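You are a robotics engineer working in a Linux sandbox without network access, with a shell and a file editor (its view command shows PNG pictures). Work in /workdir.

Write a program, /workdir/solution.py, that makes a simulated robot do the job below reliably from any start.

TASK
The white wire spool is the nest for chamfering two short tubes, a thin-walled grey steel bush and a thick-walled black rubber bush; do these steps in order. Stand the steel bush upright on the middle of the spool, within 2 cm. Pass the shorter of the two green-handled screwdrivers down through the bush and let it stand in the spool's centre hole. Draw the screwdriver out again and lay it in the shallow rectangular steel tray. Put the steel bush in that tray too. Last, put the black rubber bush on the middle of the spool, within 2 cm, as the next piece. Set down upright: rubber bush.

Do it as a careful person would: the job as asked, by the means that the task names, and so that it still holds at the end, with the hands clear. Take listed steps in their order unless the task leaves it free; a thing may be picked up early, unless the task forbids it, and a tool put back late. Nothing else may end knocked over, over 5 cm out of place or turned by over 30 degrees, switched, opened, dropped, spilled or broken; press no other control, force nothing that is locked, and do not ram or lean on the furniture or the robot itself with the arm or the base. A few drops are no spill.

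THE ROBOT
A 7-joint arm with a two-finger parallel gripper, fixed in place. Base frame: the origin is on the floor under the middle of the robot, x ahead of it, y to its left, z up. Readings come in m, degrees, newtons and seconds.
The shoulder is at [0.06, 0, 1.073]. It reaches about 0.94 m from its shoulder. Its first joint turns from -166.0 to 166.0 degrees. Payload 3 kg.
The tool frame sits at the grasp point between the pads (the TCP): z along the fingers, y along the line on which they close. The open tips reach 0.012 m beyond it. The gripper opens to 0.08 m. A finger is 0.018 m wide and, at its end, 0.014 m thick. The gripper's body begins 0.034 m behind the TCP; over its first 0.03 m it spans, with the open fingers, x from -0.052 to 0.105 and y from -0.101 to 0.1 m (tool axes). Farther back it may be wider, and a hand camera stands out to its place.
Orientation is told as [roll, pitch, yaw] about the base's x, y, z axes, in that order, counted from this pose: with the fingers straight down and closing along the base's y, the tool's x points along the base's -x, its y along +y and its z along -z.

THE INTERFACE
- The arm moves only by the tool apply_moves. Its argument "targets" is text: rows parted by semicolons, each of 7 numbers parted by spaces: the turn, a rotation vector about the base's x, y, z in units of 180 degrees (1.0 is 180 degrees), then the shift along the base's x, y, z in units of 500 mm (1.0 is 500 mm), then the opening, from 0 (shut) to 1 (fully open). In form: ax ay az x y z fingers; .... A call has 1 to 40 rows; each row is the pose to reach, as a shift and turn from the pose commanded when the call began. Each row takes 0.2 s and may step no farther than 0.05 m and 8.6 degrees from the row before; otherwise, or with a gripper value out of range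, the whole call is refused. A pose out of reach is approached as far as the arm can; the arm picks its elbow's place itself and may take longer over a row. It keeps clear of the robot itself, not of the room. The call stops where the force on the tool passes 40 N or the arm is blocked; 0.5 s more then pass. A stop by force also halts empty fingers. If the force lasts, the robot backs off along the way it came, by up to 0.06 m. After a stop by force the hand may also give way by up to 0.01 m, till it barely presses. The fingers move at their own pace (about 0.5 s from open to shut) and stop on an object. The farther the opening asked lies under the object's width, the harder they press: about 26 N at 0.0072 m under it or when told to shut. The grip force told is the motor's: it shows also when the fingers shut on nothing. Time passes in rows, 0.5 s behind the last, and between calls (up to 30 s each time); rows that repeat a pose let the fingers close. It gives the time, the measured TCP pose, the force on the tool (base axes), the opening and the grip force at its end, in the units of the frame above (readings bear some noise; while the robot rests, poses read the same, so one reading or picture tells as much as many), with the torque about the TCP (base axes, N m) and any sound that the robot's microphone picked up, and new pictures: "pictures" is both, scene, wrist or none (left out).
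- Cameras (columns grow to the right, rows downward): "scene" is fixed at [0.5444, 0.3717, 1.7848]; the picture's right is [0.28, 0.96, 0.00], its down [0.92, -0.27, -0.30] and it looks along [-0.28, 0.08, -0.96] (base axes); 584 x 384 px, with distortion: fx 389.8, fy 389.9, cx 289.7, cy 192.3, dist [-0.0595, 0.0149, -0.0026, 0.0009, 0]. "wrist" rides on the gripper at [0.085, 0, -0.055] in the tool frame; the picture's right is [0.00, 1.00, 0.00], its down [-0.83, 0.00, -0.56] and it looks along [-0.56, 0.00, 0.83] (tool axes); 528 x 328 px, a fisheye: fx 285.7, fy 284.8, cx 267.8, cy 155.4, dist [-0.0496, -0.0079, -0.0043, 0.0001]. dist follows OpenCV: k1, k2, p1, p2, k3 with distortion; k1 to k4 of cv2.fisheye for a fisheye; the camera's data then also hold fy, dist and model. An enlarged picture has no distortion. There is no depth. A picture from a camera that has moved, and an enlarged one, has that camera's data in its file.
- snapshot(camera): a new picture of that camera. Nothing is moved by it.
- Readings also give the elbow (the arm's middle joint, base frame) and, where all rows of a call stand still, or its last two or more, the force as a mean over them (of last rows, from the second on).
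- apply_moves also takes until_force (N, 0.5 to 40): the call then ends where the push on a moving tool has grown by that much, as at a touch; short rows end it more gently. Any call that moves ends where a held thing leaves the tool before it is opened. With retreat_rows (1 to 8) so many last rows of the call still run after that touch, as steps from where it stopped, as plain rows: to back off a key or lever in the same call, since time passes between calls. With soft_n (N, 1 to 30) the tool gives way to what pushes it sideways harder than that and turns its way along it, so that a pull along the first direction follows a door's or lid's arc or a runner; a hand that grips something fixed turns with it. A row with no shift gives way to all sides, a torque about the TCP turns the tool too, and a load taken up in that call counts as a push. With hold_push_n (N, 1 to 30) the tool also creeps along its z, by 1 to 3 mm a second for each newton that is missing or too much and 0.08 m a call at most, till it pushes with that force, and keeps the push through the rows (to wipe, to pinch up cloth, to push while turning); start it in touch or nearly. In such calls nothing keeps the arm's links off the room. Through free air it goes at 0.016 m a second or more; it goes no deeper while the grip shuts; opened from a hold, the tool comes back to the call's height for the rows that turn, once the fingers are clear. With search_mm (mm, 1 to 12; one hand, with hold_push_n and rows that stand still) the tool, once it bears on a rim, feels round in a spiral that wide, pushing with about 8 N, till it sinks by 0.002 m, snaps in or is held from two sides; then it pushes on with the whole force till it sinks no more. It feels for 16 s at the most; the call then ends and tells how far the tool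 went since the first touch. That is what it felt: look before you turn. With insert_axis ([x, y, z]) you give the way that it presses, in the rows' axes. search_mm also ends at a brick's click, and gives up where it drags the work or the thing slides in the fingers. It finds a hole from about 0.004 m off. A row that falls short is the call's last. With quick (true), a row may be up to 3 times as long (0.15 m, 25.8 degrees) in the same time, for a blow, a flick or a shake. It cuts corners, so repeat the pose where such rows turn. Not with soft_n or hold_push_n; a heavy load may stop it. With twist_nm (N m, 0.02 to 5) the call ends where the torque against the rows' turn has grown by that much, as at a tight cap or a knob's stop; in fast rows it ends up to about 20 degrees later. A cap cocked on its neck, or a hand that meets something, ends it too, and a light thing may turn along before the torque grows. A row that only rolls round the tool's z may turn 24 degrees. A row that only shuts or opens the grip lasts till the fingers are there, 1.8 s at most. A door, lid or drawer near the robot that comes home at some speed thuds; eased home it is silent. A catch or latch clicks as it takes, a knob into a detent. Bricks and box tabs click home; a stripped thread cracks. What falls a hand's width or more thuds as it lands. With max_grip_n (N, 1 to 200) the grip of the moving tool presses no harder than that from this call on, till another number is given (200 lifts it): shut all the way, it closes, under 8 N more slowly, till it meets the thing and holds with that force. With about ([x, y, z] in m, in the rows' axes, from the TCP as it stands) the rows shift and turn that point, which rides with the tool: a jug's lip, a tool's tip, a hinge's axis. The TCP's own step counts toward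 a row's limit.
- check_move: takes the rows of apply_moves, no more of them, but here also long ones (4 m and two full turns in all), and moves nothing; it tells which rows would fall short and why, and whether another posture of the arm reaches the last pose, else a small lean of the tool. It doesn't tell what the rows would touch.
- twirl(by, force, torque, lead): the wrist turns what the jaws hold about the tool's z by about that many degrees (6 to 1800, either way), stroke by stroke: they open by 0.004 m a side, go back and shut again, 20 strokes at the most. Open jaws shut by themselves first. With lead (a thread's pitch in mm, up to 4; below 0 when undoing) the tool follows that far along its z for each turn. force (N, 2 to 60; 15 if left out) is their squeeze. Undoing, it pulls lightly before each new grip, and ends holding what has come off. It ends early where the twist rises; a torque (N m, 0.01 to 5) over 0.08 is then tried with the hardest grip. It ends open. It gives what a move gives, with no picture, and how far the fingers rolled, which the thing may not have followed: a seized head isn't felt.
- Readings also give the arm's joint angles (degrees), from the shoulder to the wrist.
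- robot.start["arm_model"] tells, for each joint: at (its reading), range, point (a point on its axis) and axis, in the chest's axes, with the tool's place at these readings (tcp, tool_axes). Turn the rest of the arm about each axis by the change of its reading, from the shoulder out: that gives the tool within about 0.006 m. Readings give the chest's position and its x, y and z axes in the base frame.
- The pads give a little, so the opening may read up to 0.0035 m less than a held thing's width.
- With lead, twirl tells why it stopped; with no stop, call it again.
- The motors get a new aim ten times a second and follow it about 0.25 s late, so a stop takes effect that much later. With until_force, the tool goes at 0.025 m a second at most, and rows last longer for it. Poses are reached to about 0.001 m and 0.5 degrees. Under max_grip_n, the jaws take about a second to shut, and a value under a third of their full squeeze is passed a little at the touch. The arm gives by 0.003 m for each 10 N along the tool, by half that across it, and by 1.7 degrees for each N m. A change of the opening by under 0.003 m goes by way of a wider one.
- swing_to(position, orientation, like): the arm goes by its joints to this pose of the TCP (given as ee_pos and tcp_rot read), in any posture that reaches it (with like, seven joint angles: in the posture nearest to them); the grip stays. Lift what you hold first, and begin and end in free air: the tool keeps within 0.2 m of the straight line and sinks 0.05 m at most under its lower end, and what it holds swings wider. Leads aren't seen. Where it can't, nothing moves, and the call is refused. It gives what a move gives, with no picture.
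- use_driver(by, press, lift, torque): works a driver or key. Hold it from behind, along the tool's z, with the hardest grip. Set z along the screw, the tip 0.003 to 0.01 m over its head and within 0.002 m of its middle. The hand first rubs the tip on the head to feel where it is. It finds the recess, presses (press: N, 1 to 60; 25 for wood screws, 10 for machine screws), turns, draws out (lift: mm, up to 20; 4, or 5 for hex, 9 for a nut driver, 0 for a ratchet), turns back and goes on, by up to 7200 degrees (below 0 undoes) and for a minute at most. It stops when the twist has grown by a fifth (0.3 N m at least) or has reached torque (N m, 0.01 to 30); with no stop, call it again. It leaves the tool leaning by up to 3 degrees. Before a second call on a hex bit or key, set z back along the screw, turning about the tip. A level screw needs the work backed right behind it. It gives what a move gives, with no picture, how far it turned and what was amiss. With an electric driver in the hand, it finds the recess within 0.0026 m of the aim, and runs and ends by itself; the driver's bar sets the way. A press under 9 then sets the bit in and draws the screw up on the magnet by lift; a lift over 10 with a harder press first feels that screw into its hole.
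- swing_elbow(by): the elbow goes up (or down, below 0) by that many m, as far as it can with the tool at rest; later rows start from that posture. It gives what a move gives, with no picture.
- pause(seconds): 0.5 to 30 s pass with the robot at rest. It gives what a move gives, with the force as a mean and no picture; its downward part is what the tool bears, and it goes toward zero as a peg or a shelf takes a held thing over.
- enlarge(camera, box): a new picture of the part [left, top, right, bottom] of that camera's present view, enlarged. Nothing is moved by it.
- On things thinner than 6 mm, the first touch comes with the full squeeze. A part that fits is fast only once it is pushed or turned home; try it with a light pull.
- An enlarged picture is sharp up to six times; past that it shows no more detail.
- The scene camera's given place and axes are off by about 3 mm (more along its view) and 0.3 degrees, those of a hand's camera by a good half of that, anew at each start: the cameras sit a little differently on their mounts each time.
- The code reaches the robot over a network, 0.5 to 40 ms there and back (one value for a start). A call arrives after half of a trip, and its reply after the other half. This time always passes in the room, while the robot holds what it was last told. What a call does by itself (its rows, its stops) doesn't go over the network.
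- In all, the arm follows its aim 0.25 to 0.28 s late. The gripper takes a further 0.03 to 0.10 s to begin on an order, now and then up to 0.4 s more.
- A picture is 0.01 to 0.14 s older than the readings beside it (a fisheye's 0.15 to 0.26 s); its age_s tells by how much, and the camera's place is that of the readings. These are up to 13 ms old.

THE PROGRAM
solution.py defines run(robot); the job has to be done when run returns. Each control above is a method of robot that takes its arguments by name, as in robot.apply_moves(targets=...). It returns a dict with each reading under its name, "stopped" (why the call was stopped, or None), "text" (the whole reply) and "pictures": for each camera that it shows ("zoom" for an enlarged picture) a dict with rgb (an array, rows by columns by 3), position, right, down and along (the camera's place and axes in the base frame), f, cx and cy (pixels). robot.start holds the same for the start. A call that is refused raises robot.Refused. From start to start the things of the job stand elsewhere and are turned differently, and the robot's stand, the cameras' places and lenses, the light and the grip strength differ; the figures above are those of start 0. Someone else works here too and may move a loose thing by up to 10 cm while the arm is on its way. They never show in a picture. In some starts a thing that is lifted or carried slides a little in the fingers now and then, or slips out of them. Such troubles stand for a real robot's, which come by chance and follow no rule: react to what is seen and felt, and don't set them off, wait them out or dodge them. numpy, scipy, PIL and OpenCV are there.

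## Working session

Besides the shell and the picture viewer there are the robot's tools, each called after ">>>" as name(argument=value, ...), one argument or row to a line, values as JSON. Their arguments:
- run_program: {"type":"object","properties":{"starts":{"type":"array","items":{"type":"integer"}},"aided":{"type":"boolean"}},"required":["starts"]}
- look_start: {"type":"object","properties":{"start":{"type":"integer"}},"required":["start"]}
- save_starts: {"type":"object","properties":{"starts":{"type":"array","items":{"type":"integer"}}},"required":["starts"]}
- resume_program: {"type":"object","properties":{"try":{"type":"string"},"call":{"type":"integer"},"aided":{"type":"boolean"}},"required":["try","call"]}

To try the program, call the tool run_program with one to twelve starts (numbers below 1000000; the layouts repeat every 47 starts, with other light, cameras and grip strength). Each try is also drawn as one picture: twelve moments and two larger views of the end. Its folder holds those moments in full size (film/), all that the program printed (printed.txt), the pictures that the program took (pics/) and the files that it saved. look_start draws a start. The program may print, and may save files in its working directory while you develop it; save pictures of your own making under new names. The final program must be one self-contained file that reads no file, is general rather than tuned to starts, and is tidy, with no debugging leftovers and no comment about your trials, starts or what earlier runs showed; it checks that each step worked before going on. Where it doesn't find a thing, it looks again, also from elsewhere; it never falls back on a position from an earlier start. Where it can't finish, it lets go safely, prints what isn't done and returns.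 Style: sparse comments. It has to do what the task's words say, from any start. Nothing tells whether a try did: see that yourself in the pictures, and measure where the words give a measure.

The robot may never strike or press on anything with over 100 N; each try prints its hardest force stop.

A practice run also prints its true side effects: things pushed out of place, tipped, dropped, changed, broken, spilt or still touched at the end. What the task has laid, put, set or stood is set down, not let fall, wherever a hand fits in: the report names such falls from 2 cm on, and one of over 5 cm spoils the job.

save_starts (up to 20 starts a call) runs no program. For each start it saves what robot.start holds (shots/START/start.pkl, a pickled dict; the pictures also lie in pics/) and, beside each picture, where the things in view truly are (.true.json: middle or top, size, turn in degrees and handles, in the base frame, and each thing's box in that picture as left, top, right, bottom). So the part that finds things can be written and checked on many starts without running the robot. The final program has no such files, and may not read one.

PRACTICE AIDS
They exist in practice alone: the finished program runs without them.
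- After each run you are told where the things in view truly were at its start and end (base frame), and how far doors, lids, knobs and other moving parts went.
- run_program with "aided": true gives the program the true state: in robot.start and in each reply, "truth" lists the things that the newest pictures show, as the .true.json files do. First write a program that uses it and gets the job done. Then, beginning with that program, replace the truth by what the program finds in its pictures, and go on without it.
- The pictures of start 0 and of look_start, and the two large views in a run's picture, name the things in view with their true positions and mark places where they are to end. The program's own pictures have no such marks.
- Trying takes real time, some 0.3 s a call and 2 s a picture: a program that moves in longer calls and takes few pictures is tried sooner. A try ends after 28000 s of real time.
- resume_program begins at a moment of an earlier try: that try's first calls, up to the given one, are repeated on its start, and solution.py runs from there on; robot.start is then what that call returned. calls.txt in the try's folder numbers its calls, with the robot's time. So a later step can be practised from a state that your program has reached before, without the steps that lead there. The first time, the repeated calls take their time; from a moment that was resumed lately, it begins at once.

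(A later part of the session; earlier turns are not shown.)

View /workdir/runs/040_start383/film.png

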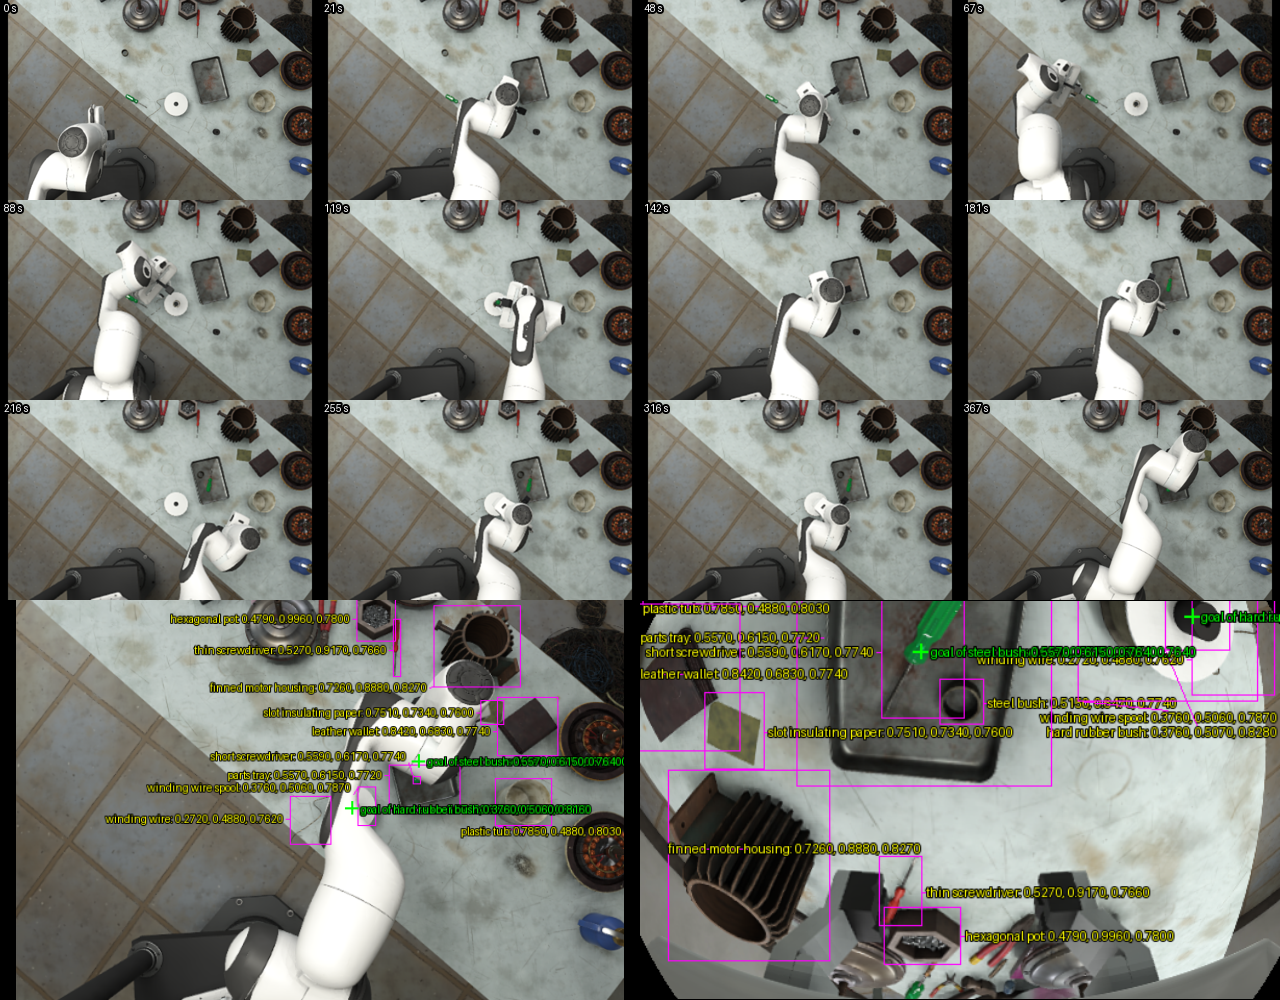

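```bash
cd /workdir && ls && ls src old && wc -l solution.py src/*.py && cmp solution.py old/final_040.py && echo same
```

```text
args.txt
base.py
build.sh
chk.py
cs.pkl
dev.py
hv.py
kin.py
lastrub.py
lg.sh
lib.py
logv.py
mont.py
old
pics
runs
sh.py
shots
sl2.py
sl3.py
sl4.py
sl5.py
slips.py
solution.py
src
start0
stood.py
summ.py
summ.txt
t1.py
t10.py
t11.py
t12.py
t13.py
t14.py
t15.py
t16.py
t17.py
t18.py
t19.py
t2.py
t20.pkl
t20.py
t21.py
t22.py
t23.py
t24.py
t25.py
t26.py
t27.py
t28.py
t29.py
t3.py
t30.pkl
t30.py
t31.pkl
t31.py
t32.pkl
t32.py
t33.py
t34.py
t35.py
t4.py
t40.py
t41.py
t42.py
t43.py
t44.py
t45.py
t46.py
t47.py
t48.py
t49.py
t5.py
t50.py
t51.py
t52.py
t52a.txt
t52b.txt
t53.pkl
t53.py
t54.py
t55.py
t55_0.pkl
t55_1.pkl
t56.py
t57.py
t58.py
t58_0.pkl
t58_1.pkl
t59.py
t6.py
t60.py
t61.py
t61_0.pkl
t61_1.pkl
t62.py
t63.py
t64.py
t65.py
t66.py
t7.py
t8.py
t9.py
tidy.py
tr.py
um.py
old:
final_022.py
final_030.py
final_037.py
final_040.py
src_010
src_011
src_012
src_016
src_017
src_018
src_020
src_021
src_030
src_037
src_040

src:
a_head.py
b_arm.py
c2_driver.py
c3_map.py
c_vision.py
d_job.py
t_ends.py
t_log.py
t_novac.py
t_slip.py
t_truth.py
  1906 solution.py
   162 src/a_head.py
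   189 src/b_arm.py
   118 src/c2_driver.py
   300 src/c3_map.py
   420 src/c_vision.py
   717 src/d_job.py
    15 src/t_ends.py
    80 src/t_log.py
     3 src/t_novac.py
    62 src/t_slip.py
    59 src/t_truth.py
  4031 total
same
```

```bash
cd /workdir && cat um.py stood.py lastrub.py && ls runs 2>/dev/null | tail -20; ls -d */ | tail -30
```

```text
import sys, glob, os, cv2, numpy as np
run=sys.argv[1]; lo=int(sys.argv[2]); hi=int(sys.argv[3])
fs=[f for f in sorted(glob.glob(f'runs/{run}/pics/*.png')) if lo<=int(os.path.basename(f)[:3])<=hi]
if len(sys.argv)>4: fs=[f for f in fs if sys.argv[4] in f]
W,H=396,246
ims=[]
for f in fs:
    im=cv2.imread(f); s=min(W/im.shape[1],H/im.shape[0]); im=cv2.resize(im,None,fx=s,fy=s,interpolation=cv2.INTER_AREA)
    t=np.zeros((H,W,3),np.uint8); t[:im.shape[0],:im.shape[1]]=im[:H,:W]
    cv2.putText(t,os.path.basename(f)[:-4],(3,14),0,0.5,(0,255,255),1); ims.append(t)
while len(ims)%4: ims.append(np.zeros((H,W,3),np.uint8))
cv2.imwrite('pics/a.png',np.vstack([np.hstack(ims[i:i+4]) for i in range(0,len(ims),4)]))
print(len(fs))
import sys, glob, os, cv2, numpy as np
W,H=396,246; ims=[]
for d in sorted(glob.glob(f'runs/{sys.argv[1]}_*'),key=lambda d:int(d.split('start')[1])):
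    calls=[l.split() for l in open(d+'/calls.txt') if l[0].isdigit()]
    fs=[f for f in sorted(glob.glob(d+'/pics/*.png'),key=lambda f:int(os.path.basename(f).split('_')[0])) if not os.path.basename(f).startswith('000')]
    shots=[i for i,c in enumerate(calls) if c[-1] in('snapshot','enlarge')]
    assert len(shots)==len(fs),(d,len(shots),len(fs))
    ps=[i for i,c in enumerate(calls) if c[-1]=='pause']
    f=fs[shots.index(ps[-1]+1)]
    im=cv2.resize(cv2.imread(f),(W,H),interpolation=cv2.INTER_AREA)
    cv2.putText(im,d[9:]+f' pauses {len(ps)} t={calls[ps[-1]][1]}',(3,14),0,0.5,(0,255,255),1); ims.append(im)
while len(ims)%4: ims.append(np.zeros((H,W,3),np.uint8))
cv2.imwrite('pics/a.png',np.vstack([np.hstack(ims[i:i+4]) for i in range(0,len(ims),4)]))
# the last pictures of a run (rubber on the spool, then the tray)
import sys,glob,os,cv2,numpy as np
rows=[]
for run in sys.argv[1:]:
    fs=sorted(glob.glob(f'runs/{run}/pics/*wrist*.png'),key=lambda f:int(os.path.basename(f).split('_')[0]))[-4:]
    rows.append(np.hstack([cv2.putText(cv2.resize(cv2.imread(f),(396,246)),run+' '+os.path.basename(f),(3,14),0,.45,(0,255,255),1) for f in fs]))
cv2.imwrite('pics/b.png',np.vstack(rows))
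037_start374
037_start375
037_start376
038_start371
039_start355
039_start361
039_start368
039_start371
040_start377
040_start378
040_start379
040_start380
040_start381
040_start382
040_start383
040_start384
040_start385
040_start386
040_start387
040_start388
old/
pics/
runs/
shots/
src/
start0/
```

```bash
cd /workdir && cat src/a_head.py src/b_arm.py
```

```text
"""Nest a steel bush on the spool, pass a screwdriver through it, clear both into the tray, nest the rubber bush."""
from collections import namedtuple
from contextlib import suppress
from copy import copy

import cv2
import numpy as np
from scipy import interpolate, ndimage, optimize
from scipy.spatial.transform import Rotation

BENCH = 0.76
SPOOL_TOP, SPOOL_RADIUS, HOLE_RADIUS = BENCH + 0.055, 0.056, 0.010
TRAY_FLOOR, TRAY_RIM, TRAY_HALF = BENCH + 0.004, BENCH + 0.025, np.array([0.110, 0.075])

Tube = namedtuple('Tube', 'outer inner height lying_height')
BUSHES = {'steel': Tube(0.016, 0.01385, 0.020, 0.0157), 'rubber': Tube(0.0147, 0.004, 0.026, 0.013)}
# The steel bush's wall is thicker at its foot than at its top.
STEEL_FOOT = Tube(0.0164, 0.0134, 0.020, 0.0157)

# Along the screwdriver, from the middle of its grip toward its tip.
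BUTT, COLLAR, TIP, GRIP_RADIUS = -0.023, 0.045, 0.100, 0.010

NAMES = {'spool': 'spool', 'tray': 'tray', 'steel': 'steel bush', 'rubber': 'rubber bush',
         'driver': 'short screwdriver'}
LOOSE = ('driver', 'steel', 'rubber')
HELD_WIDTH = {'steel': (0.028, 0.035), 'rubber': (0.021, 0.032), 'driver': (0.014, 0.024)}
OPEN_WIDTH = {'steel': 0.050, 'rubber': 0.048, 'driver': 0.040}
FULL_WIDTH = 0.08

CAMERA_PLACE = np.array([0.085, 0.0, -0.055])
CAMERA_ALONG, CAMERA_DOWN = np.array([-0.562, 0.0, 0.827]), np.array([-0.827, 0.0, -0.562])
REACH, WIRE_REACH = 0.98, 0.32

MAST = np.array([-0.16, 0.168, 0.0])
# Postures that fold the arm back over its shoulder, past the mast, and unfold it in front.
ROUND_THE_MAST = np.radians([[50, -45, 75, 110, 30, 110, 95], [75, -80, 35, 100, 25, 110, 60],
                             [75, -80, 0, 110, 25, 110, 45], [60, -52, 0, 122, 12, 88, 45],
                             [45, -25, 0, 135, 0, 65, 45]])

UP = np.array([0.0, 0.0, 1.0])
HAND_DOWN = np.diag([-1.0, 1.0, -1.0])
NO_POINTS = np.empty((0, 3))

Thing = namedtuple('Thing', 'centre axis')
Pose = namedtuple('Pose', 'p R')
Step = namedtuple('Step', 'name placings target words')


class Setback(Exception):
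    """A step did not go as planned; the job looks again and goes on from what it sees."""


class Slip(Setback):
    def __init__(self, name, release):
        super().__init__(f'the {NAMES[name]} slipped out of the fingers')
        self.name, self.release = name, release


class Lost(Exception):
    """A thing of the job is nowhere to be seen."""


def unit(v):
    return v / (np.linalg.norm(v, axis=-1, keepdims=True) + 1e-12)


def heading(degrees):
    a = np.radians(degrees)
    return np.stack([np.cos(a), np.sin(a), np.zeros_like(a)], -1)


def bearing(v):
    return np.degrees(np.arctan2(v[..., 1], v[..., 0]))


def level_distance(a, b):
    return np.linalg.norm(a[..., :2] - b[..., :2], axis=-1)


def at_height(p, z):
    return np.array([p[0], p[1], z])


def best_fit(fits):
    return max(fits, key=lambda fit: fit[0])


def upright(thing):
    return abs(thing.axis[2]) > 0.9


def top_up(thing):
    return thing.axis[2] > 0.9


def hand_axes(azimuth, tilt):
    """Tool axes with the camera toward `azimuth`, and the fingers leaning that way by `tilt`."""
    ahead, t = heading(azimuth), np.radians(tilt)
    x, z = ahead * np.cos(t) + UP * np.sin(t), ahead * np.sin(t) - UP * np.cos(t)
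    return np.column_stack([x, np.cross(z, x), z])


def to_tool(pose, thing):
    return Thing(pose.R.T @ (thing.centre - pose.p), pose.R.T @ thing.axis)


def to_room(pose, thing):
    return Thing(pose.p + pose.R @ thing.centre, pose.R @ thing.axis)


def shifted(pose, by):
    return Pose(pose.p + by, pose.R)


def raised(pose, by):
    return shifted(pose, by * UP)


def tray_distance(tray, points):
    """Signed level distance from the tray's rim, below zero inside."""
    offset = points - tray.centre
    q = np.abs(np.stack([offset @ tray.axis, offset @ np.cross(UP, tray.axis)], -1)) - TRAY_HALF
    return np.linalg.norm(np.maximum(q, 0), axis=-1) + np.minimum(q.max(-1), 0)


def floor_under(things, point):
    if 'spool' in things and level_distance(point, things['spool'].centre) < SPOOL_RADIUS:
        return SPOOL_TOP
    return TRAY_FLOOR if 'tray' in things and tray_distance(things['tray'], point) < 0 else BENCH


def box_points(xs, ys, zs, spacing):
    ranges = [np.linspace(a, b, max(2, int(abs(b - a) / spacing) + 2)) for a, b in (xs, ys, zs)]
    return np.stack(np.meshgrid(*ranges), -1).reshape(-1, 3)


def finger_points(width):
    parts = []
    for side in (1, -1):
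        y = side * (width / 2 + np.array([0, 0.014, 0.027]))
        parts += [box_points((-0.009, 0.009), y[:2], (-0.012, 0.012), 0.01),
                  box_points((-0.011, 0.011), y[1:], (-0.034, -0.022), 0.012)]
    return np.vstack(parts)


HAND_POINTS = np.vstack([
    box_points((-0.019, 0.019), (-0.103, 0.103), (-0.034, -0.036), 0.02),
    box_points((-0.031, 0.031), (-0.103, 0.103), (-0.08, -0.12), 0.04),
    box_points((-0.054, -0.03), (-0.017, 0.017), (-0.047, -0.088), 0.025),
    np.linspace((-0.054, -0.017, -0.047), (-0.054, 0.017, -0.047), 7),
    box_points((0.074, 0.098), (-0.014, 0.014), (-0.051, -0.088), 0.025),
    box_points((0.104, 0.109), (-0.014, 0.014), (-0.065, -0.08), 0.03),
    box_points((-0.045, 0.045), (-0.09, 0.06), (-0.125, -0.17), 0.05)])


def body_spheres(name, thing):
    """Centres and radii of spheres that together stand for a bush or the screwdriver."""
    if name == 'driver':
        along = np.linspace(BUTT + 0.006, TIP - 0.003, 15)
        return thing.centre + along[:, None] * thing.axis, np.where(along < COLLAR - 0.004, GRIP_RADIUS, 0.003)
    tube = BUSHES[name]
    return thing.centre[None], np.array([np.hypot(tube.outer, tube.height / 2)])


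class Kinematics:
    def __init__(self, start):
        model, chest = start['arm_model'], np.array(start['chest position'])
        self.zero = np.radians(model['at'])
        self.low, self.high = np.radians(model['range']).T
        self.points, self.axes = np.array(model['point']) + chest, unit(np.array(model['axis']))
        self.tcp, self.tool = np.array(model['tcp']) + chest, np.array(model['tool_axes']).T
        self.shoulder = self.points[1]
        self.skews = np.array([np.cross(np.eye(3), axis) for axis in self.axes])

    def forward(self, q):
        """Tool places, tool axes, joint points and joint axes for a batch of postures."""
        n = len(q)
        R, shift = np.tile(np.eye(3), (n, 1, 1)), np.zeros((n, 3))
        points, axes = np.empty((n, 7, 3)), np.empty((n, 7, 3))
        for j, skew in enumerate(self.skews):
            points[:, j], axes[:, j] = R @ self.points[j] + shift, R @ self.axes[j]
            angle = (q[:, j] - self.zero[j])[:, None, None]
            R = R @ (np.eye(3) + np.sin(angle) * skew + (1 - np.cos(angle)) * (skew @ skew))
            shift = points[:, j] - R @ self.points[j]
        return R @ self.tcp + shift, R @ self.tool, points, axes

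    def solve(self, poses, steps=50):
        """Elbow-up postures for the poses, and how awkward each is (infinite when out of reach)."""
        p, R = np.array([pose.p for pose in poses]), np.array([pose.R for pose in poses])
        middle, half = (self.high + self.low) / 2, (self.high - self.low) / 2
        q = np.tile(np.radians([0.0, 20, 0, 110, 0, 50, 0]), (len(p), 1))
        q[:, 0] = np.radians(bearing(p - 0.2 * R[:, :, 2] - self.shoulder))
        roll = q[:, 0] + np.radians(90 - bearing(R[:, :, 1]))
        q[:, 6] = (roll - middle[6] + np.pi) % (2 * np.pi) - np.pi + middle[6]
        for step in range(steps):
            at, turn, points, axes = self.forward(q)
            error = np.c_[p - at, 0.3 * Rotation.from_matrix(R @ turn.transpose(0, 2, 1)).as_rotvec()]
            miss = np.linalg.norm(error, axis=1)
            error *= np.minimum(1, 0.1 / (miss + 1e-9))[:, None]
            Jt = np.concatenate([np.cross(axes, at[:, None] - points), 0.3 * axes], 2)
            J = Jt.transpose(0, 2, 1)
            inward = -0.15 * ((q - middle) / half) ** 5 * (step < steps - 10)
            rest = np.linalg.solve(J @ Jt + 6e-4 * np.eye(6), error[..., None] - J @ inward[..., None])
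            q = np.clip(q + inward + (Jt @ rest)[..., 0], self.low, self.high)
        room = np.degrees(np.minimum(q - self.low, self.high - q))
        room[:, 3] = np.minimum(room[:, 3], np.degrees(q[:, 3]) - 26)
        cost = np.sum(np.maximum(0, 1 - room / 30) ** 2, 1) * 3 + 0.3 * np.abs(q[:, 2]) + 0.2 * np.abs(q[:, 4])
        return q, np.where((miss < 0.001) & (room.min(1) > 2), cost, np.inf)


def between(a, b, step=0.04, turn=7.0):
    """Evenly spaced poses on the straight way from a to b, without a."""
    spin = Rotation.from_matrix(b.R @ a.R.T).as_rotvec()
    n = int(max(np.linalg.norm(b.p - a.p) / step, np.degrees(np.linalg.norm(spin)) / turn)) + 1
    return [Pose(a.p + (b.p - a.p) * k / n, Rotation.from_rotvec(spin * k / n).as_matrix() @ a.R)
            for k in range(1, n + 1)]


def before_stop(way, rest):
    """Where on its way the hand was when the cause arose that brought it to rest; a stop takes some rows to act."""
    points = interpolate.make_interp_spline(np.arange(len(way)), [pose.p for pose in way], k=1)
    rows = np.arange(0, len(way) - 0.95, 0.1)
    row = rows[np.argmin(np.linalg.norm(points(rows) - rest.p, axis=1))]
    row = max(0, row - (4.0 if row < len(way) - 2.3 else 2.7))
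    return Pose(points(row), way[round(row)].R)


class Arm:
    def __init__(self, robot):
        self.robot, self.kinematics = robot, Kinematics(robot.start)
        self.held, self.in_hand = None, None
        self.opening = FULL_WIDTH
        self.read(robot.start)
        self.aim = self.pose

    def read(self, reply):
        R = Rotation.from_euler('xyz', reply['tcp_rot'], degrees=True).as_matrix() @ HAND_DOWN
        self.pose = Pose(np.array(reply['ee_pos'], float), R)
        self.joints, self.width = np.radians(reply['joint angles']), reply['gripper_width']

    def rows(self, poses):
        rows, last = [], np.zeros(3)
        for p, R in poses:
            turn = Rotation.from_matrix(R @ self.aim.R.T).as_rotvec()
            last = min(turn, turn - 2 * np.pi * unit(turn), key=lambda option: np.linalg.norm(option - last))
            rows.append([*last / np.pi, *(p - self.aim.p) / 0.5, self.opening / FULL_WIDTH])
        return ';'.join(' '.join(f'{value:.5f}' for value in row) for row in rows)

    def can_follow(self, poses):
        stride = len(poses) // 36 + 1
        try:
            reply = self.robot.check_move(targets=self.rows(poses[:-1:stride] + poses[-1:]))
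        except self.robot.Refused:
            return False
        return 'fall short' not in reply['text']

    def follow(self, poses, **options):
        """Go through the poses; False where the arm was stopped or fell short."""
        for first in range(0, len(poses), 24):
            start, part = self.aim, poses[first:first + 24]
            reply = self.robot.apply_moves(targets=self.rows(part), **options)
            self.read(reply)
            arrived = not reply['stopped'] and np.linalg.norm(self.pose.p - part[-1].p) < 0.015
            self.aim = part[-1] if arrived else self.pose
            self.check_hold([start] + part if reply['stopped'] else None)
            if not arrived:
                return False
        return True

    def check_hold(self, way=None):
        if self.held and self.width < 0.6 * HELD_WIDTH[self.held][0]:
            name, self.held = self.held, None
            raise Slip(name, to_room(before_stop(way, self.pose) if way else self.pose, self.in_hand))

    def go(self, poses):
        if not self.follow(poses + poses[-1:]):
            raise Setback('the arm was stopped on its way')

    def move(self, pose, step=0.03):
        self.go(between(self.aim, pose, step))

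    def settle(self, pose):
        """Move to the pose and take out what the arm falls short of it."""
        self.move(pose, 0.015)
        for _ in range(3):
            if np.linalg.norm(self.pose.p - pose.p) < 0.0008:
                break
            self.aim = Pose(self.pose.p, self.aim.R)
            self.move(pose, 0.002)

    def lower(self, z, slow_from, force=3.0):
        """Go straight down to the height z, more slowly near the end; True where a touch ended it."""
        near, end = (Pose(at_height(self.aim.p, min(height, self.aim.p[2])), self.aim.R) for height in (slow_from, z))
        return not (self.follow(between(self.aim, near, 0.005), until_force=force)
                    and self.follow(between(near, end, 0.002), until_force=force))

    def rise(self, by, step=0.012):
        self.move(raised(self.aim, by), step)

    def drag(self, by):
        """Slide the hand along while it presses lightly on what is under it."""
        self.follow(between(self.aim, shifted(self.aim, by), 0.004), hold_push_n=4)
        self.aim = Pose(self.pose.p, self.aim.R)

    def swing(self, pose, joints):
        angles = Rotation.from_matrix(pose.R @ HAND_DOWN).as_euler('xyz', degrees=True)
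        try:
            reply = self.robot.swing_to(position=pose.p.tolist(), orientation=angles.tolist(),
                                        like=np.degrees(joints).tolist())
        except self.robot.Refused:
            return False
        self.read(reply)
        self.aim = self.pose
        self.check_hold()
        return not reply['stopped']

    def come_round_mast(self):
        """Where the forearm lies behind the mast on the robot's stand, bring it round to the front."""
        elbow, wrist = self.kinematics.forward(self.joints[None])[2][0, 3:5]
        ahead = unit((wrist - elbow) * [1, 1, 0])
        if ahead @ (MAST - elbow) < 0.1 or np.cross(ahead, MAST - elbow)[2] > 0.07:
            return
        for p, R, joints in zip(*self.kinematics.forward(ROUND_THE_MAST)[:2], ROUND_THE_MAST):
            if not self.swing(Pose(p, R), joints):
                raise Setback('the arm could not get round the mast')

    def open(self, width):
        self.held = None
        for self.opening in np.linspace(self.width, width, 3)[1:].clip(0, FULL_WIDTH):
            self.follow([self.aim] * 2)

    def grip(self, name, thing):
        self.opening = 0.0
        self.follow([self.aim] * 4)
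        low, high = HELD_WIDTH[name]
        if not low < self.width < high:
            self.open(OPEN_WIDTH[name])
            raise Setback(f'the fingers did not get the {NAMES[name]}')
        centre, axis = to_tool(self.pose, thing)
        self.held, self.in_hand = name, Thing(centre * [1, 0, 1], unit(axis * [1, 0, 1]))

    def wait(self, seconds):
        self.read(self.robot.pause(seconds=seconds))
        self.check_hold()

    def spheres(self, joints=None):
        """Centres and radii of spheres that cover the arm's links."""
        _, _, points, axes = self.kinematics.forward((self.joints if joints is None else joints)[None])
        chain = [self.kinematics.shoulder - 0.3 * UP, *points[0, [1, 3, 5, 6]], points[0, 6] + 0.05 * axes[0, 6]]
        centres = np.vstack([np.linspace(a, b, 8) for a, b in zip(chain, chain[1:])])
        return centres, np.repeat([0.11, 0.12, 0.125, 0.08, 0.06], 8)
```

```bash
cd /workdir && sed -n 1,360p src/d_job.py
```

```text
CLUTTER_TOP, TRAVEL_HEIGHT, SWING_HEIGHT = BENCH + 0.16, SPOOL_TOP + 0.015, BENCH + 0.30
WORST_COST, MOST_SETTLING, MOST_DETOURS = 14.0, 26, 18
# Degrees by which the screwdriver is taken to have sagged in the fingers, attempt by attempt.
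SAG_GUESSES = (0, 6, 12)


def stacked(poses):
    return np.array([pose.p for pose in poses]), np.array([pose.R for pose in poses])


def backed_off(pose):
    return shifted(pose, -0.055 * pose.R[:, 2])


def nearest(poses, pose):
    return min(poses, key=lambda other: np.linalg.norm(other.p - pose.p) + 0.1 * np.linalg.norm(other.R - pose.R))


class Planner:
    """Picks hand poses that are in reach and clear of things, and takes the arm to them."""

    def __init__(self, arm, eyes):
        self.arm, self.eyes, self.things, self.map = arm, eyes, eyes.things, eyes.map
        self.blocked = []

    def solids(self, points, skip=None):
        """For each thing on the bench: its name, the points' level distance from it, and its top."""
        for name, thing in self.things.items():
            if name in (skip, self.arm.held):
                continue
            if name == 'spool':
                yield name, level_distance(points, thing.centre) - SPOOL_RADIUS, SPOOL_TOP
            elif name == 'tray':
                yield name, np.abs(tray_distance(thing, points) + 0.004) - 0.004, TRAY_RIM
            elif name == 'driver':
                centres, radii = body_spheres(name, thing)
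                gaps = level_distance(points[..., None, :], centres[::2]) - radii[::2]
                yield name, gaps.min(-1), (centres[:, 2] + radii).max()
            else:
                tube = BUSHES[name]
                yield name, level_distance(points, thing.centre) - tube.outer - 0.002, thing.centre[2] + tube.outer
        yield 'clutter', self.map.read(self.map.to_tall, points), CLUTTER_TOP

    def gaps(self, poses, shape, skip=None):
        """For each thing, how near the shape comes to it at each pose of the hand."""
        p, R = stacked(poses)
        points = p[:, None] + shape @ R.transpose(0, 2, 1)
        for name, distance, top in self.solids(points, skip):
            above = points[..., 2] - top
            gap = np.where((distance > 0) & (above > 0), np.hypot(distance, above), np.maximum(distance, above))
            yield name, gap.min(1)

    def crowding(self, poses, name, width):
        """Cost of the hand's nearness to things, seen or felt before, while it takes or leaves the named one."""
        p, R = stacked(poses)
        cost = 1000 * np.maximum(0, BENCH + 0.008 - p[:, 2] - (R[:, 2] @ HAND_POINTS.T).min(1))
        for pose in self.blocked:
            cost += 5 * ((level_distance(p, pose.p) < 0.015) & (np.linalg.norm(R - pose.R, axis=(1, 2)) < 0.2))
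        for shape, near in ((finger_points(width), 0.012), (HAND_POINTS, 0.03)):
            for other, gap in self.gaps(poses, shape, name):
                cost += 1.5 * np.clip(1 - gap / near, 0, 1.3) ** 2
                cost += np.clip(-100 * gap, 0, 4) if other == 'clutter' else 2500 * np.maximum(0, 0.001 - gap)
        return cost

    def snagging(self, poses, name):
        """Cost of the fingers' closing on the loose wire."""
        p, R = stacked(poses)
        closing = unit(R[:, :, 1] * [1, 1, 0])
        x, y = (np.abs(way @ self.eyes.strands.T - np.sum(way * p, 1)[:, None])
                for way in (np.cross(UP, closing), closing))
        half = OPEN_WIDTH[name] / 2
        depth = np.minimum((0.02 - x) / 0.01, np.minimum(y - half + 0.014, half + 0.01 - y) / 0.005)
        return 7 * np.minimum(1, depth.max(1, initial=0))

    def hindrance(self, poses, name):
        return self.crowding(poses, name, OPEN_WIDTH[name]) + self.snagging(poses, name)

    def rate(self, poses, name, width=None):
        joints, cost = self.arm.kinematics.solve(poses + [raised(pose, 0.09) for pose in poses])
        n, width = len(poses), OPEN_WIDTH[name] if width is None else width
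        return joints[:n], np.maximum(cost[:n], cost[n:]) + self.crowding(poses, name, width)

    def best_drag(self, name, grasps):
        """The slide over its floor after which the thing is easiest to take, and the cost of both."""
        thing = self.things[name]
        shifts = np.vstack([length * heading(np.arange(0, 360, 20)) for length in (0.03, 0.06, 0.09)])
        centres, radii = body_spheres(name, thing)
        ways = centres + shifts[:, None, None] * np.linspace(0, 1, 7)[:, None, None]
        cost = 15 * np.linalg.norm(shifts, axis=1)
        for distance in [self.map.inward(ways) - 0.03] + [distance for _, distance, _ in self.solids(ways, name)]:
            room = (distance - radii).min(2)
            cost += 1000 * np.maximum(0, np.minimum(room[:, :1], 0.005) - room).max(1)
        if not upright(thing):
            cost += (1 if name == 'driver' else 4) * np.linalg.norm(np.cross(unit(shifts), thing.axis), axis=1)
        for i, shift in enumerate(shifts):
            cost[i] += self.hindrance([shifted(pose, shift) for pose in grasps], name).min() if cost[i] < 8 else np.inf
        return shifts[np.argmin(cost)], cost.min()

    def ranked(self, joints, cost):
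        order = np.argsort(cost + 0.25 * np.abs(joints - self.arm.joints).sum(1))
        order = [i for i in order if cost[i] < WORST_COST]
        if not order:
            raise Setback('no hand pose is both in reach and clear')
        return order

    def hand_shape(self):
        arm = self.arm
        load = [thing_hull(arm.held, arm.in_hand, 0.0)[::3]] if arm.held else []
        return np.vstack([HAND_POINTS, finger_points(max(arm.width, arm.opening)), *load])

    def route(self, goal, joints):
        """Poses along a straight way in joint space, raised until the hand and its load clear everything."""
        arm = self.arm
        start = arm.aim
        n = int(max(np.degrees(np.abs(joints - arm.joints).max()) / 4, np.linalg.norm(goal.p - start.p) / 0.022)) + 2
        if n <= 8:
            p, R = stacked([start] + between(start, goal, 0.02, 4))
        else:
            p, R = arm.kinematics.forward(np.linspace(arm.joints, joints, n))[:2]
            p += np.linspace(start.p - p[0], goal.p - p[-1], n)
            R[0], R[-1] = start.R, goal.R
        steps = np.arange(len(p))
        if arm.held:
            inward = np.clip(0.09 - self.map.inward(p), 0, 0.02 * np.minimum(steps, steps[::-1]))
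            p += inward[:, None] * self.map.edge.axis
        offsets = self.hand_shape() @ R.transpose(0, 2, 1)
        tops = np.full(offsets.shape[:2], TRAVEL_HEIGHT if level_distance(p, start.p).max() > 0.03 else BENCH + 0.015)
        for _, distance, top in self.solids(p[:, None] + offsets):
            tops = np.where(distance < 0.025, np.maximum(tops, top + 0.018), tops)
        needed = (tops - offsets[..., 2]).max(1)
        heights = (needed - 0.012 * np.maximum(0, np.abs(steps - steps[:, None]) - 1)).max(1)
        p[:, 2] = np.maximum(heights, np.linspace(start.p[2], goal.p[2], len(p)))
        corners = [start, *map(Pose, p, R), goal]
        return [pose for a, b in zip(corners, corners[1:]) if not (np.allclose(a.p, b.p) and np.allclose(a.R, b.R))
                for pose in between(a, b, 0.035)] or [goal]

    def reach(self, poses, joints, order, above=0.0):
        """Bring the hand `above` the first pose that the arm can get to, and return that pose."""
        arm = self.arm
        for i in order[:8] + order[8:40:4]:
            goal = raised(poses[i], above)
            way = self.route(goal, joints[i])
            if arm.can_follow(way + between(goal, poses[i])):
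                arm.go(way)
                return poses[i]
        arm.rise(max(0, SWING_HEIGHT - arm.aim.p[2]))
        for i in order[:8]:
            goal = raised(poses[i], above)
            high = Pose(at_height(goal.p, max(goal.p[2], SWING_HEIGHT)), goal.R)
            if arm.swing(high, joints[i]) and arm.can_follow(between(high, poses[i])):
                arm.move(goal)
                return poses[i]
        raise Setback('the arm found no way there')

    def face(self, name, target, distance, near=None, dislike=None):
        """Point the hand camera at the target, in a posture close to `near`; `dislike` rates sights and tool axes."""
        arm, poses, sights = self.arm, [], []
        for side in (-0.45, 0.45) if arm.held == 'driver' and name != 'tray' else (0,):
            ray = unit(CAMERA_ALONG + [0, side, 0] - 0.1 * CAMERA_DOWN)
            for R in (hand_axes(azimuth, tilt) for tilt in (0, 12, 24, 35, 45) for azimuth in range(0, 360, 15)):
                poses.append(Pose(target - R @ (CAMERA_PLACE + distance * ray), R))
                sights.append(R @ ray)
        sights = np.array(sights)
        joints, cost = arm.kinematics.solve(poses)
        cost = 0.5 * cost + np.abs(joints - (arm.joints if near is None else near)).sum(1)
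        for other, gap in self.gaps(poses, self.hand_shape()):
            cost += np.maximum(0, 0.025 - gap) * (150 if other == 'clutter' else 1500)
        if target[2] < SPOOL_TOP and 'spool' in self.things:
            passing = target + sights * (SPOOL_TOP - target[2]) / sights[:, 2:]
            cost += 150 * np.maximum(0, SPOOL_RADIUS + 0.025 - level_distance(passing, self.things['spool'].centre))
        if arm.held:
            cost += 40 * np.maximum(0, 0.06 - self.map.inward(stacked(poses)[0]))
        if dislike:
            cost += dislike(sights, stacked(poses)[1])
        self.reach(poses, joints, [i for i in np.argsort(cost) if np.isfinite(cost[i])])

    def park(self, side):
        """Draw the hand back from over the bench, to one side."""
        arm = self.arm
        azimuth = bearing(self.map.edge.axis) + side * 55
        poses = [Pose(arm.kinematics.shoulder + 0.34 * heading(azimuth) + 0.03 * UP, hand_axes(azimuth + turn, 0))
                 for turn in range(0, 360, 45)]
        joints, cost = arm.kinematics.solve(poses)
        self.reach(poses, joints, self.ranked(joints, cost))


def other_sight(sight):
    return lambda sights, _axes: 60 * np.maximum(0, sights @ sight - 0.86)


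def other_side(earlier):
    return lambda _sights, axes: sum(15 * np.maximum(0, axes[:, :, 1] @ R[:, 1] + 0.1) for R in earlier)


def from_above(sights, _axes):
    return 200 * (1 + sights[:, 2])


def finger_reach(R, width):
    """How far the fingers' lowest corner lies under the TCP."""
    return -(finger_points(width) @ R[2]).min()


def standing_tilt(axis):
    """The hand's tilt at which an axis in the hand points straight up."""
    return np.degrees(np.arctan2(axis[0], -axis[2]))


def lying_tilt(axis):
    return standing_tilt(axis) % 180 - 90


def tilt_range(floor):
    return (-68, 68) if floor == SPOOL_TOP else (-25, 45)


def can_stand(name, in_hand, floor):
    low, high = tilt_range(floor)
    return name in BUSHES and low - MOST_SETTLING < standing_tilt(in_hand.axis) < high + MOST_SETTLING


def settling_cost(name, axis):
    """Cost of letting a thing go with its axis like this; a bush is laid on its side only to be turned over."""
    pitch = np.degrees(np.arctan2(axis[2], np.hypot(*axis[:2])))
    if name == 'driver':
        return 0.25 * min(abs(pitch), 90 + pitch)
    if pitch > 90 - MOST_SETTLING:
        return 0.1 * (90 - pitch)
    return 4 + 0.1 * abs(pitch) if abs(pitch) < MOST_SETTLING else np.inf


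def half_height(name, axis):
    if name == 'driver':
        return GRIP_RADIUS
    return abs(axis[2]) * BUSHES[name].height / 2 + np.hypot(*axis[:2]) * BUSHES[name].outer


def resting_pose(name, in_hand, spot, floor, azimuth):
    """The hand's pose as the held thing, standing or lying as the grip allows, meets the floor at the spot."""
    standing = can_stand(name, in_hand, floor)
    tilt = standing_tilt(in_hand.axis) if standing else lying_tilt(in_hand.axis)
    R = hand_axes(azimuth, np.clip(tilt, *tilt_range(floor)))
    axis = R @ in_hand.axis
    if name == 'driver':
        spot = spot - axis * (BUTT + TIP) / 2
    elif standing:
        spot = spot + axis * (BUSHES[name].height + BUSHES[name].outer * np.hypot(*axis[:2])) / 2
    return Pose(at_height(spot, floor + half_height(name, axis)) - R @ in_hand.centre, R)


def grasps(name, thing, floor):
    """Ways to take the thing, in groups that leave it sitting alike in the hand, each with its own cost."""
    width = OPEN_WIDTH[name]
    if name in BUSHES and upright(thing):
        for tilt in (0, 12, 24, 35, 45, -15, -25):
            axes = [hand_axes(azimuth, tilt) for azimuth in range(0, 360, 15)]
            z = floor + finger_reach(axes[0], width) + (0.005 if name == 'rubber' else 0.003)
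            yield [Pose(at_height(thing.centre, z), R) for R in axes], np.full(len(axes), abs(tilt) / 60)
        return
    radius = GRIP_RADIUS if name == 'driver' else BUSHES[name].outer
    leans = np.array([0, 20, 25, 30, 35, 40, 45, -20, -45] if name == 'driver' else [0, 35, 45, -25])
    level = unit(np.cross(thing.axis, UP + 1e-4))
    sides = heading(np.arange(0, 360, 10))[:, :2] @ [level, np.cross(thing.axis, level)]
    for lean in np.radians([*leans, *leans + 180]):
        poses, bias = [], []
        overhang = max(0, 0.012 * abs(np.cos(lean)) + 0.009 * abs(np.sin(lean)) + 0.0025 - radius)
        for y in sides:
            normal = np.cross(thing.axis, y)
            R = np.column_stack([np.cos(lean) * thing.axis - np.sin(lean) * normal, y,
                                 np.sin(lean) * thing.axis + np.cos(lean) * normal])
            if abs(y[2]) < 0.2 and R[2, 2] < -0.38:
                p = thing.centre - overhang * normal * np.sign(np.cos(lean))
                poses.append(Pose(at_height(p, max(p[2], floor + finger_reach(R, width) + 0.002)), R))
                bias.append(max(0, 22 * abs(y[2]) - 0.8) * (0.3 if upright(thing) else 1))
        if poses:
            yield poses, np.array(bias)


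class Job:
    """Works out from what it sees which step is due, and does it."""

    def __init__(self, robot):
        self.arm = Arm(robot)
        self.eyes = Eyes(robot, self.arm)
        self.plan = Planner(self.arm, self.eyes)
        self.things = self.eyes.things
        self.set_down, self.fresh = set(), set()
        self.driver_stood = False
        self.failures = self.detours = self.drags = 0

    # Finding things

    def search(self, names):
        """Look all over the bench: with the scene camera while the arm keeps aside, then with the hand camera."""
        eyes, plan = self.eyes, self.plan
        first = np.sign(np.cross(eyes.map.edge.axis, self.arm.pose.p - self.arm.kinematics.shoulder)[2]) or 1
        for side in (first, -first):
            with suppress(Setback):
                plan.park(side)
            view = eyes.shoot('scene')
            names = eyes.survey(view, names)
            eyes.map.add(view, self.things)
            if not names:
                return
        along = np.cross(UP, eyes.map.edge.axis)
        sweep = [(u, 0.1) for u in np.linspace(0.62, -0.62, 6)] + [(u, 0.33) for u in np.linspace(-0.38, 0.38, 4)]
        for u, v in sweep:
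            target = eyes.map.edge.centre + u * along + v * eyes.map.edge.axis
            with suppress(Setback):
                plan.face(None, target, 0.32)
            view = eyes.shoot()
            names = [name for name in names if not eyes.find(name, view, target, 0.22)]
            if not names:
                return
        raise Lost(' and '.join(f'the {NAMES[name]}' for name in names) + ' could not be found')

    def survey(self):
        eyes = self.eyes
        missing = eyes.survey(eyes.first_view, list(NAMES))
        hidden = eyes.map.add(eyes.first_view, self.things)
        self.arm.come_round_mast()
        if missing or hidden > 0.004:
            self.search(missing)

    def survey_anew(self):
        self.eyes.map.known = False
        self.search([])
        for name in NAMES:
            self.look(name)

    def look(self, name, near=None, dislike=None):
        """Find the thing afresh with the hand camera, from elsewhere too if need be; return the view that shows it."""
        eyes, misses = self.eyes, 0
        for _ in range(12):
            target = self.things[name].centre
            self.plan.face(name, target, 0.30 if name == 'tray' or misses % 3 == 2 else 0.19, near, dislike)
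            view = eyes.shoot()
            on_spool = name != 'spool' and level_distance(target, self.things['spool'].centre) < SPOOL_RADIUS
            if on_spool and eyes.find('spool', view, target, 0.15):
                self.fresh.add('spool')
            if eyes.find(name, view, self.things[name].centre, 0.3 if misses % 3 == 2 else 0.16):
                if level_distance(self.things[name].centre, target) < 0.035:
                    self.fresh.add(name)
                    eyes.releases.pop(name, None)
                    return view
                dislike = None
                continue
            dislike, near, misses = other_sight(unit(target - view.eye)), None, misses + 1
            if misses % 3 == 0:
                if self.arm.held:
                    self.put(self.on_bench, None)
                self.search([name])
        raise Lost(f'the {NAMES[name]} could not be made out')

    def gauge(self):
        """Look at the spool from three sides, to learn how the hand camera sits."""
        for _ in range(2):
            sightings = []
```

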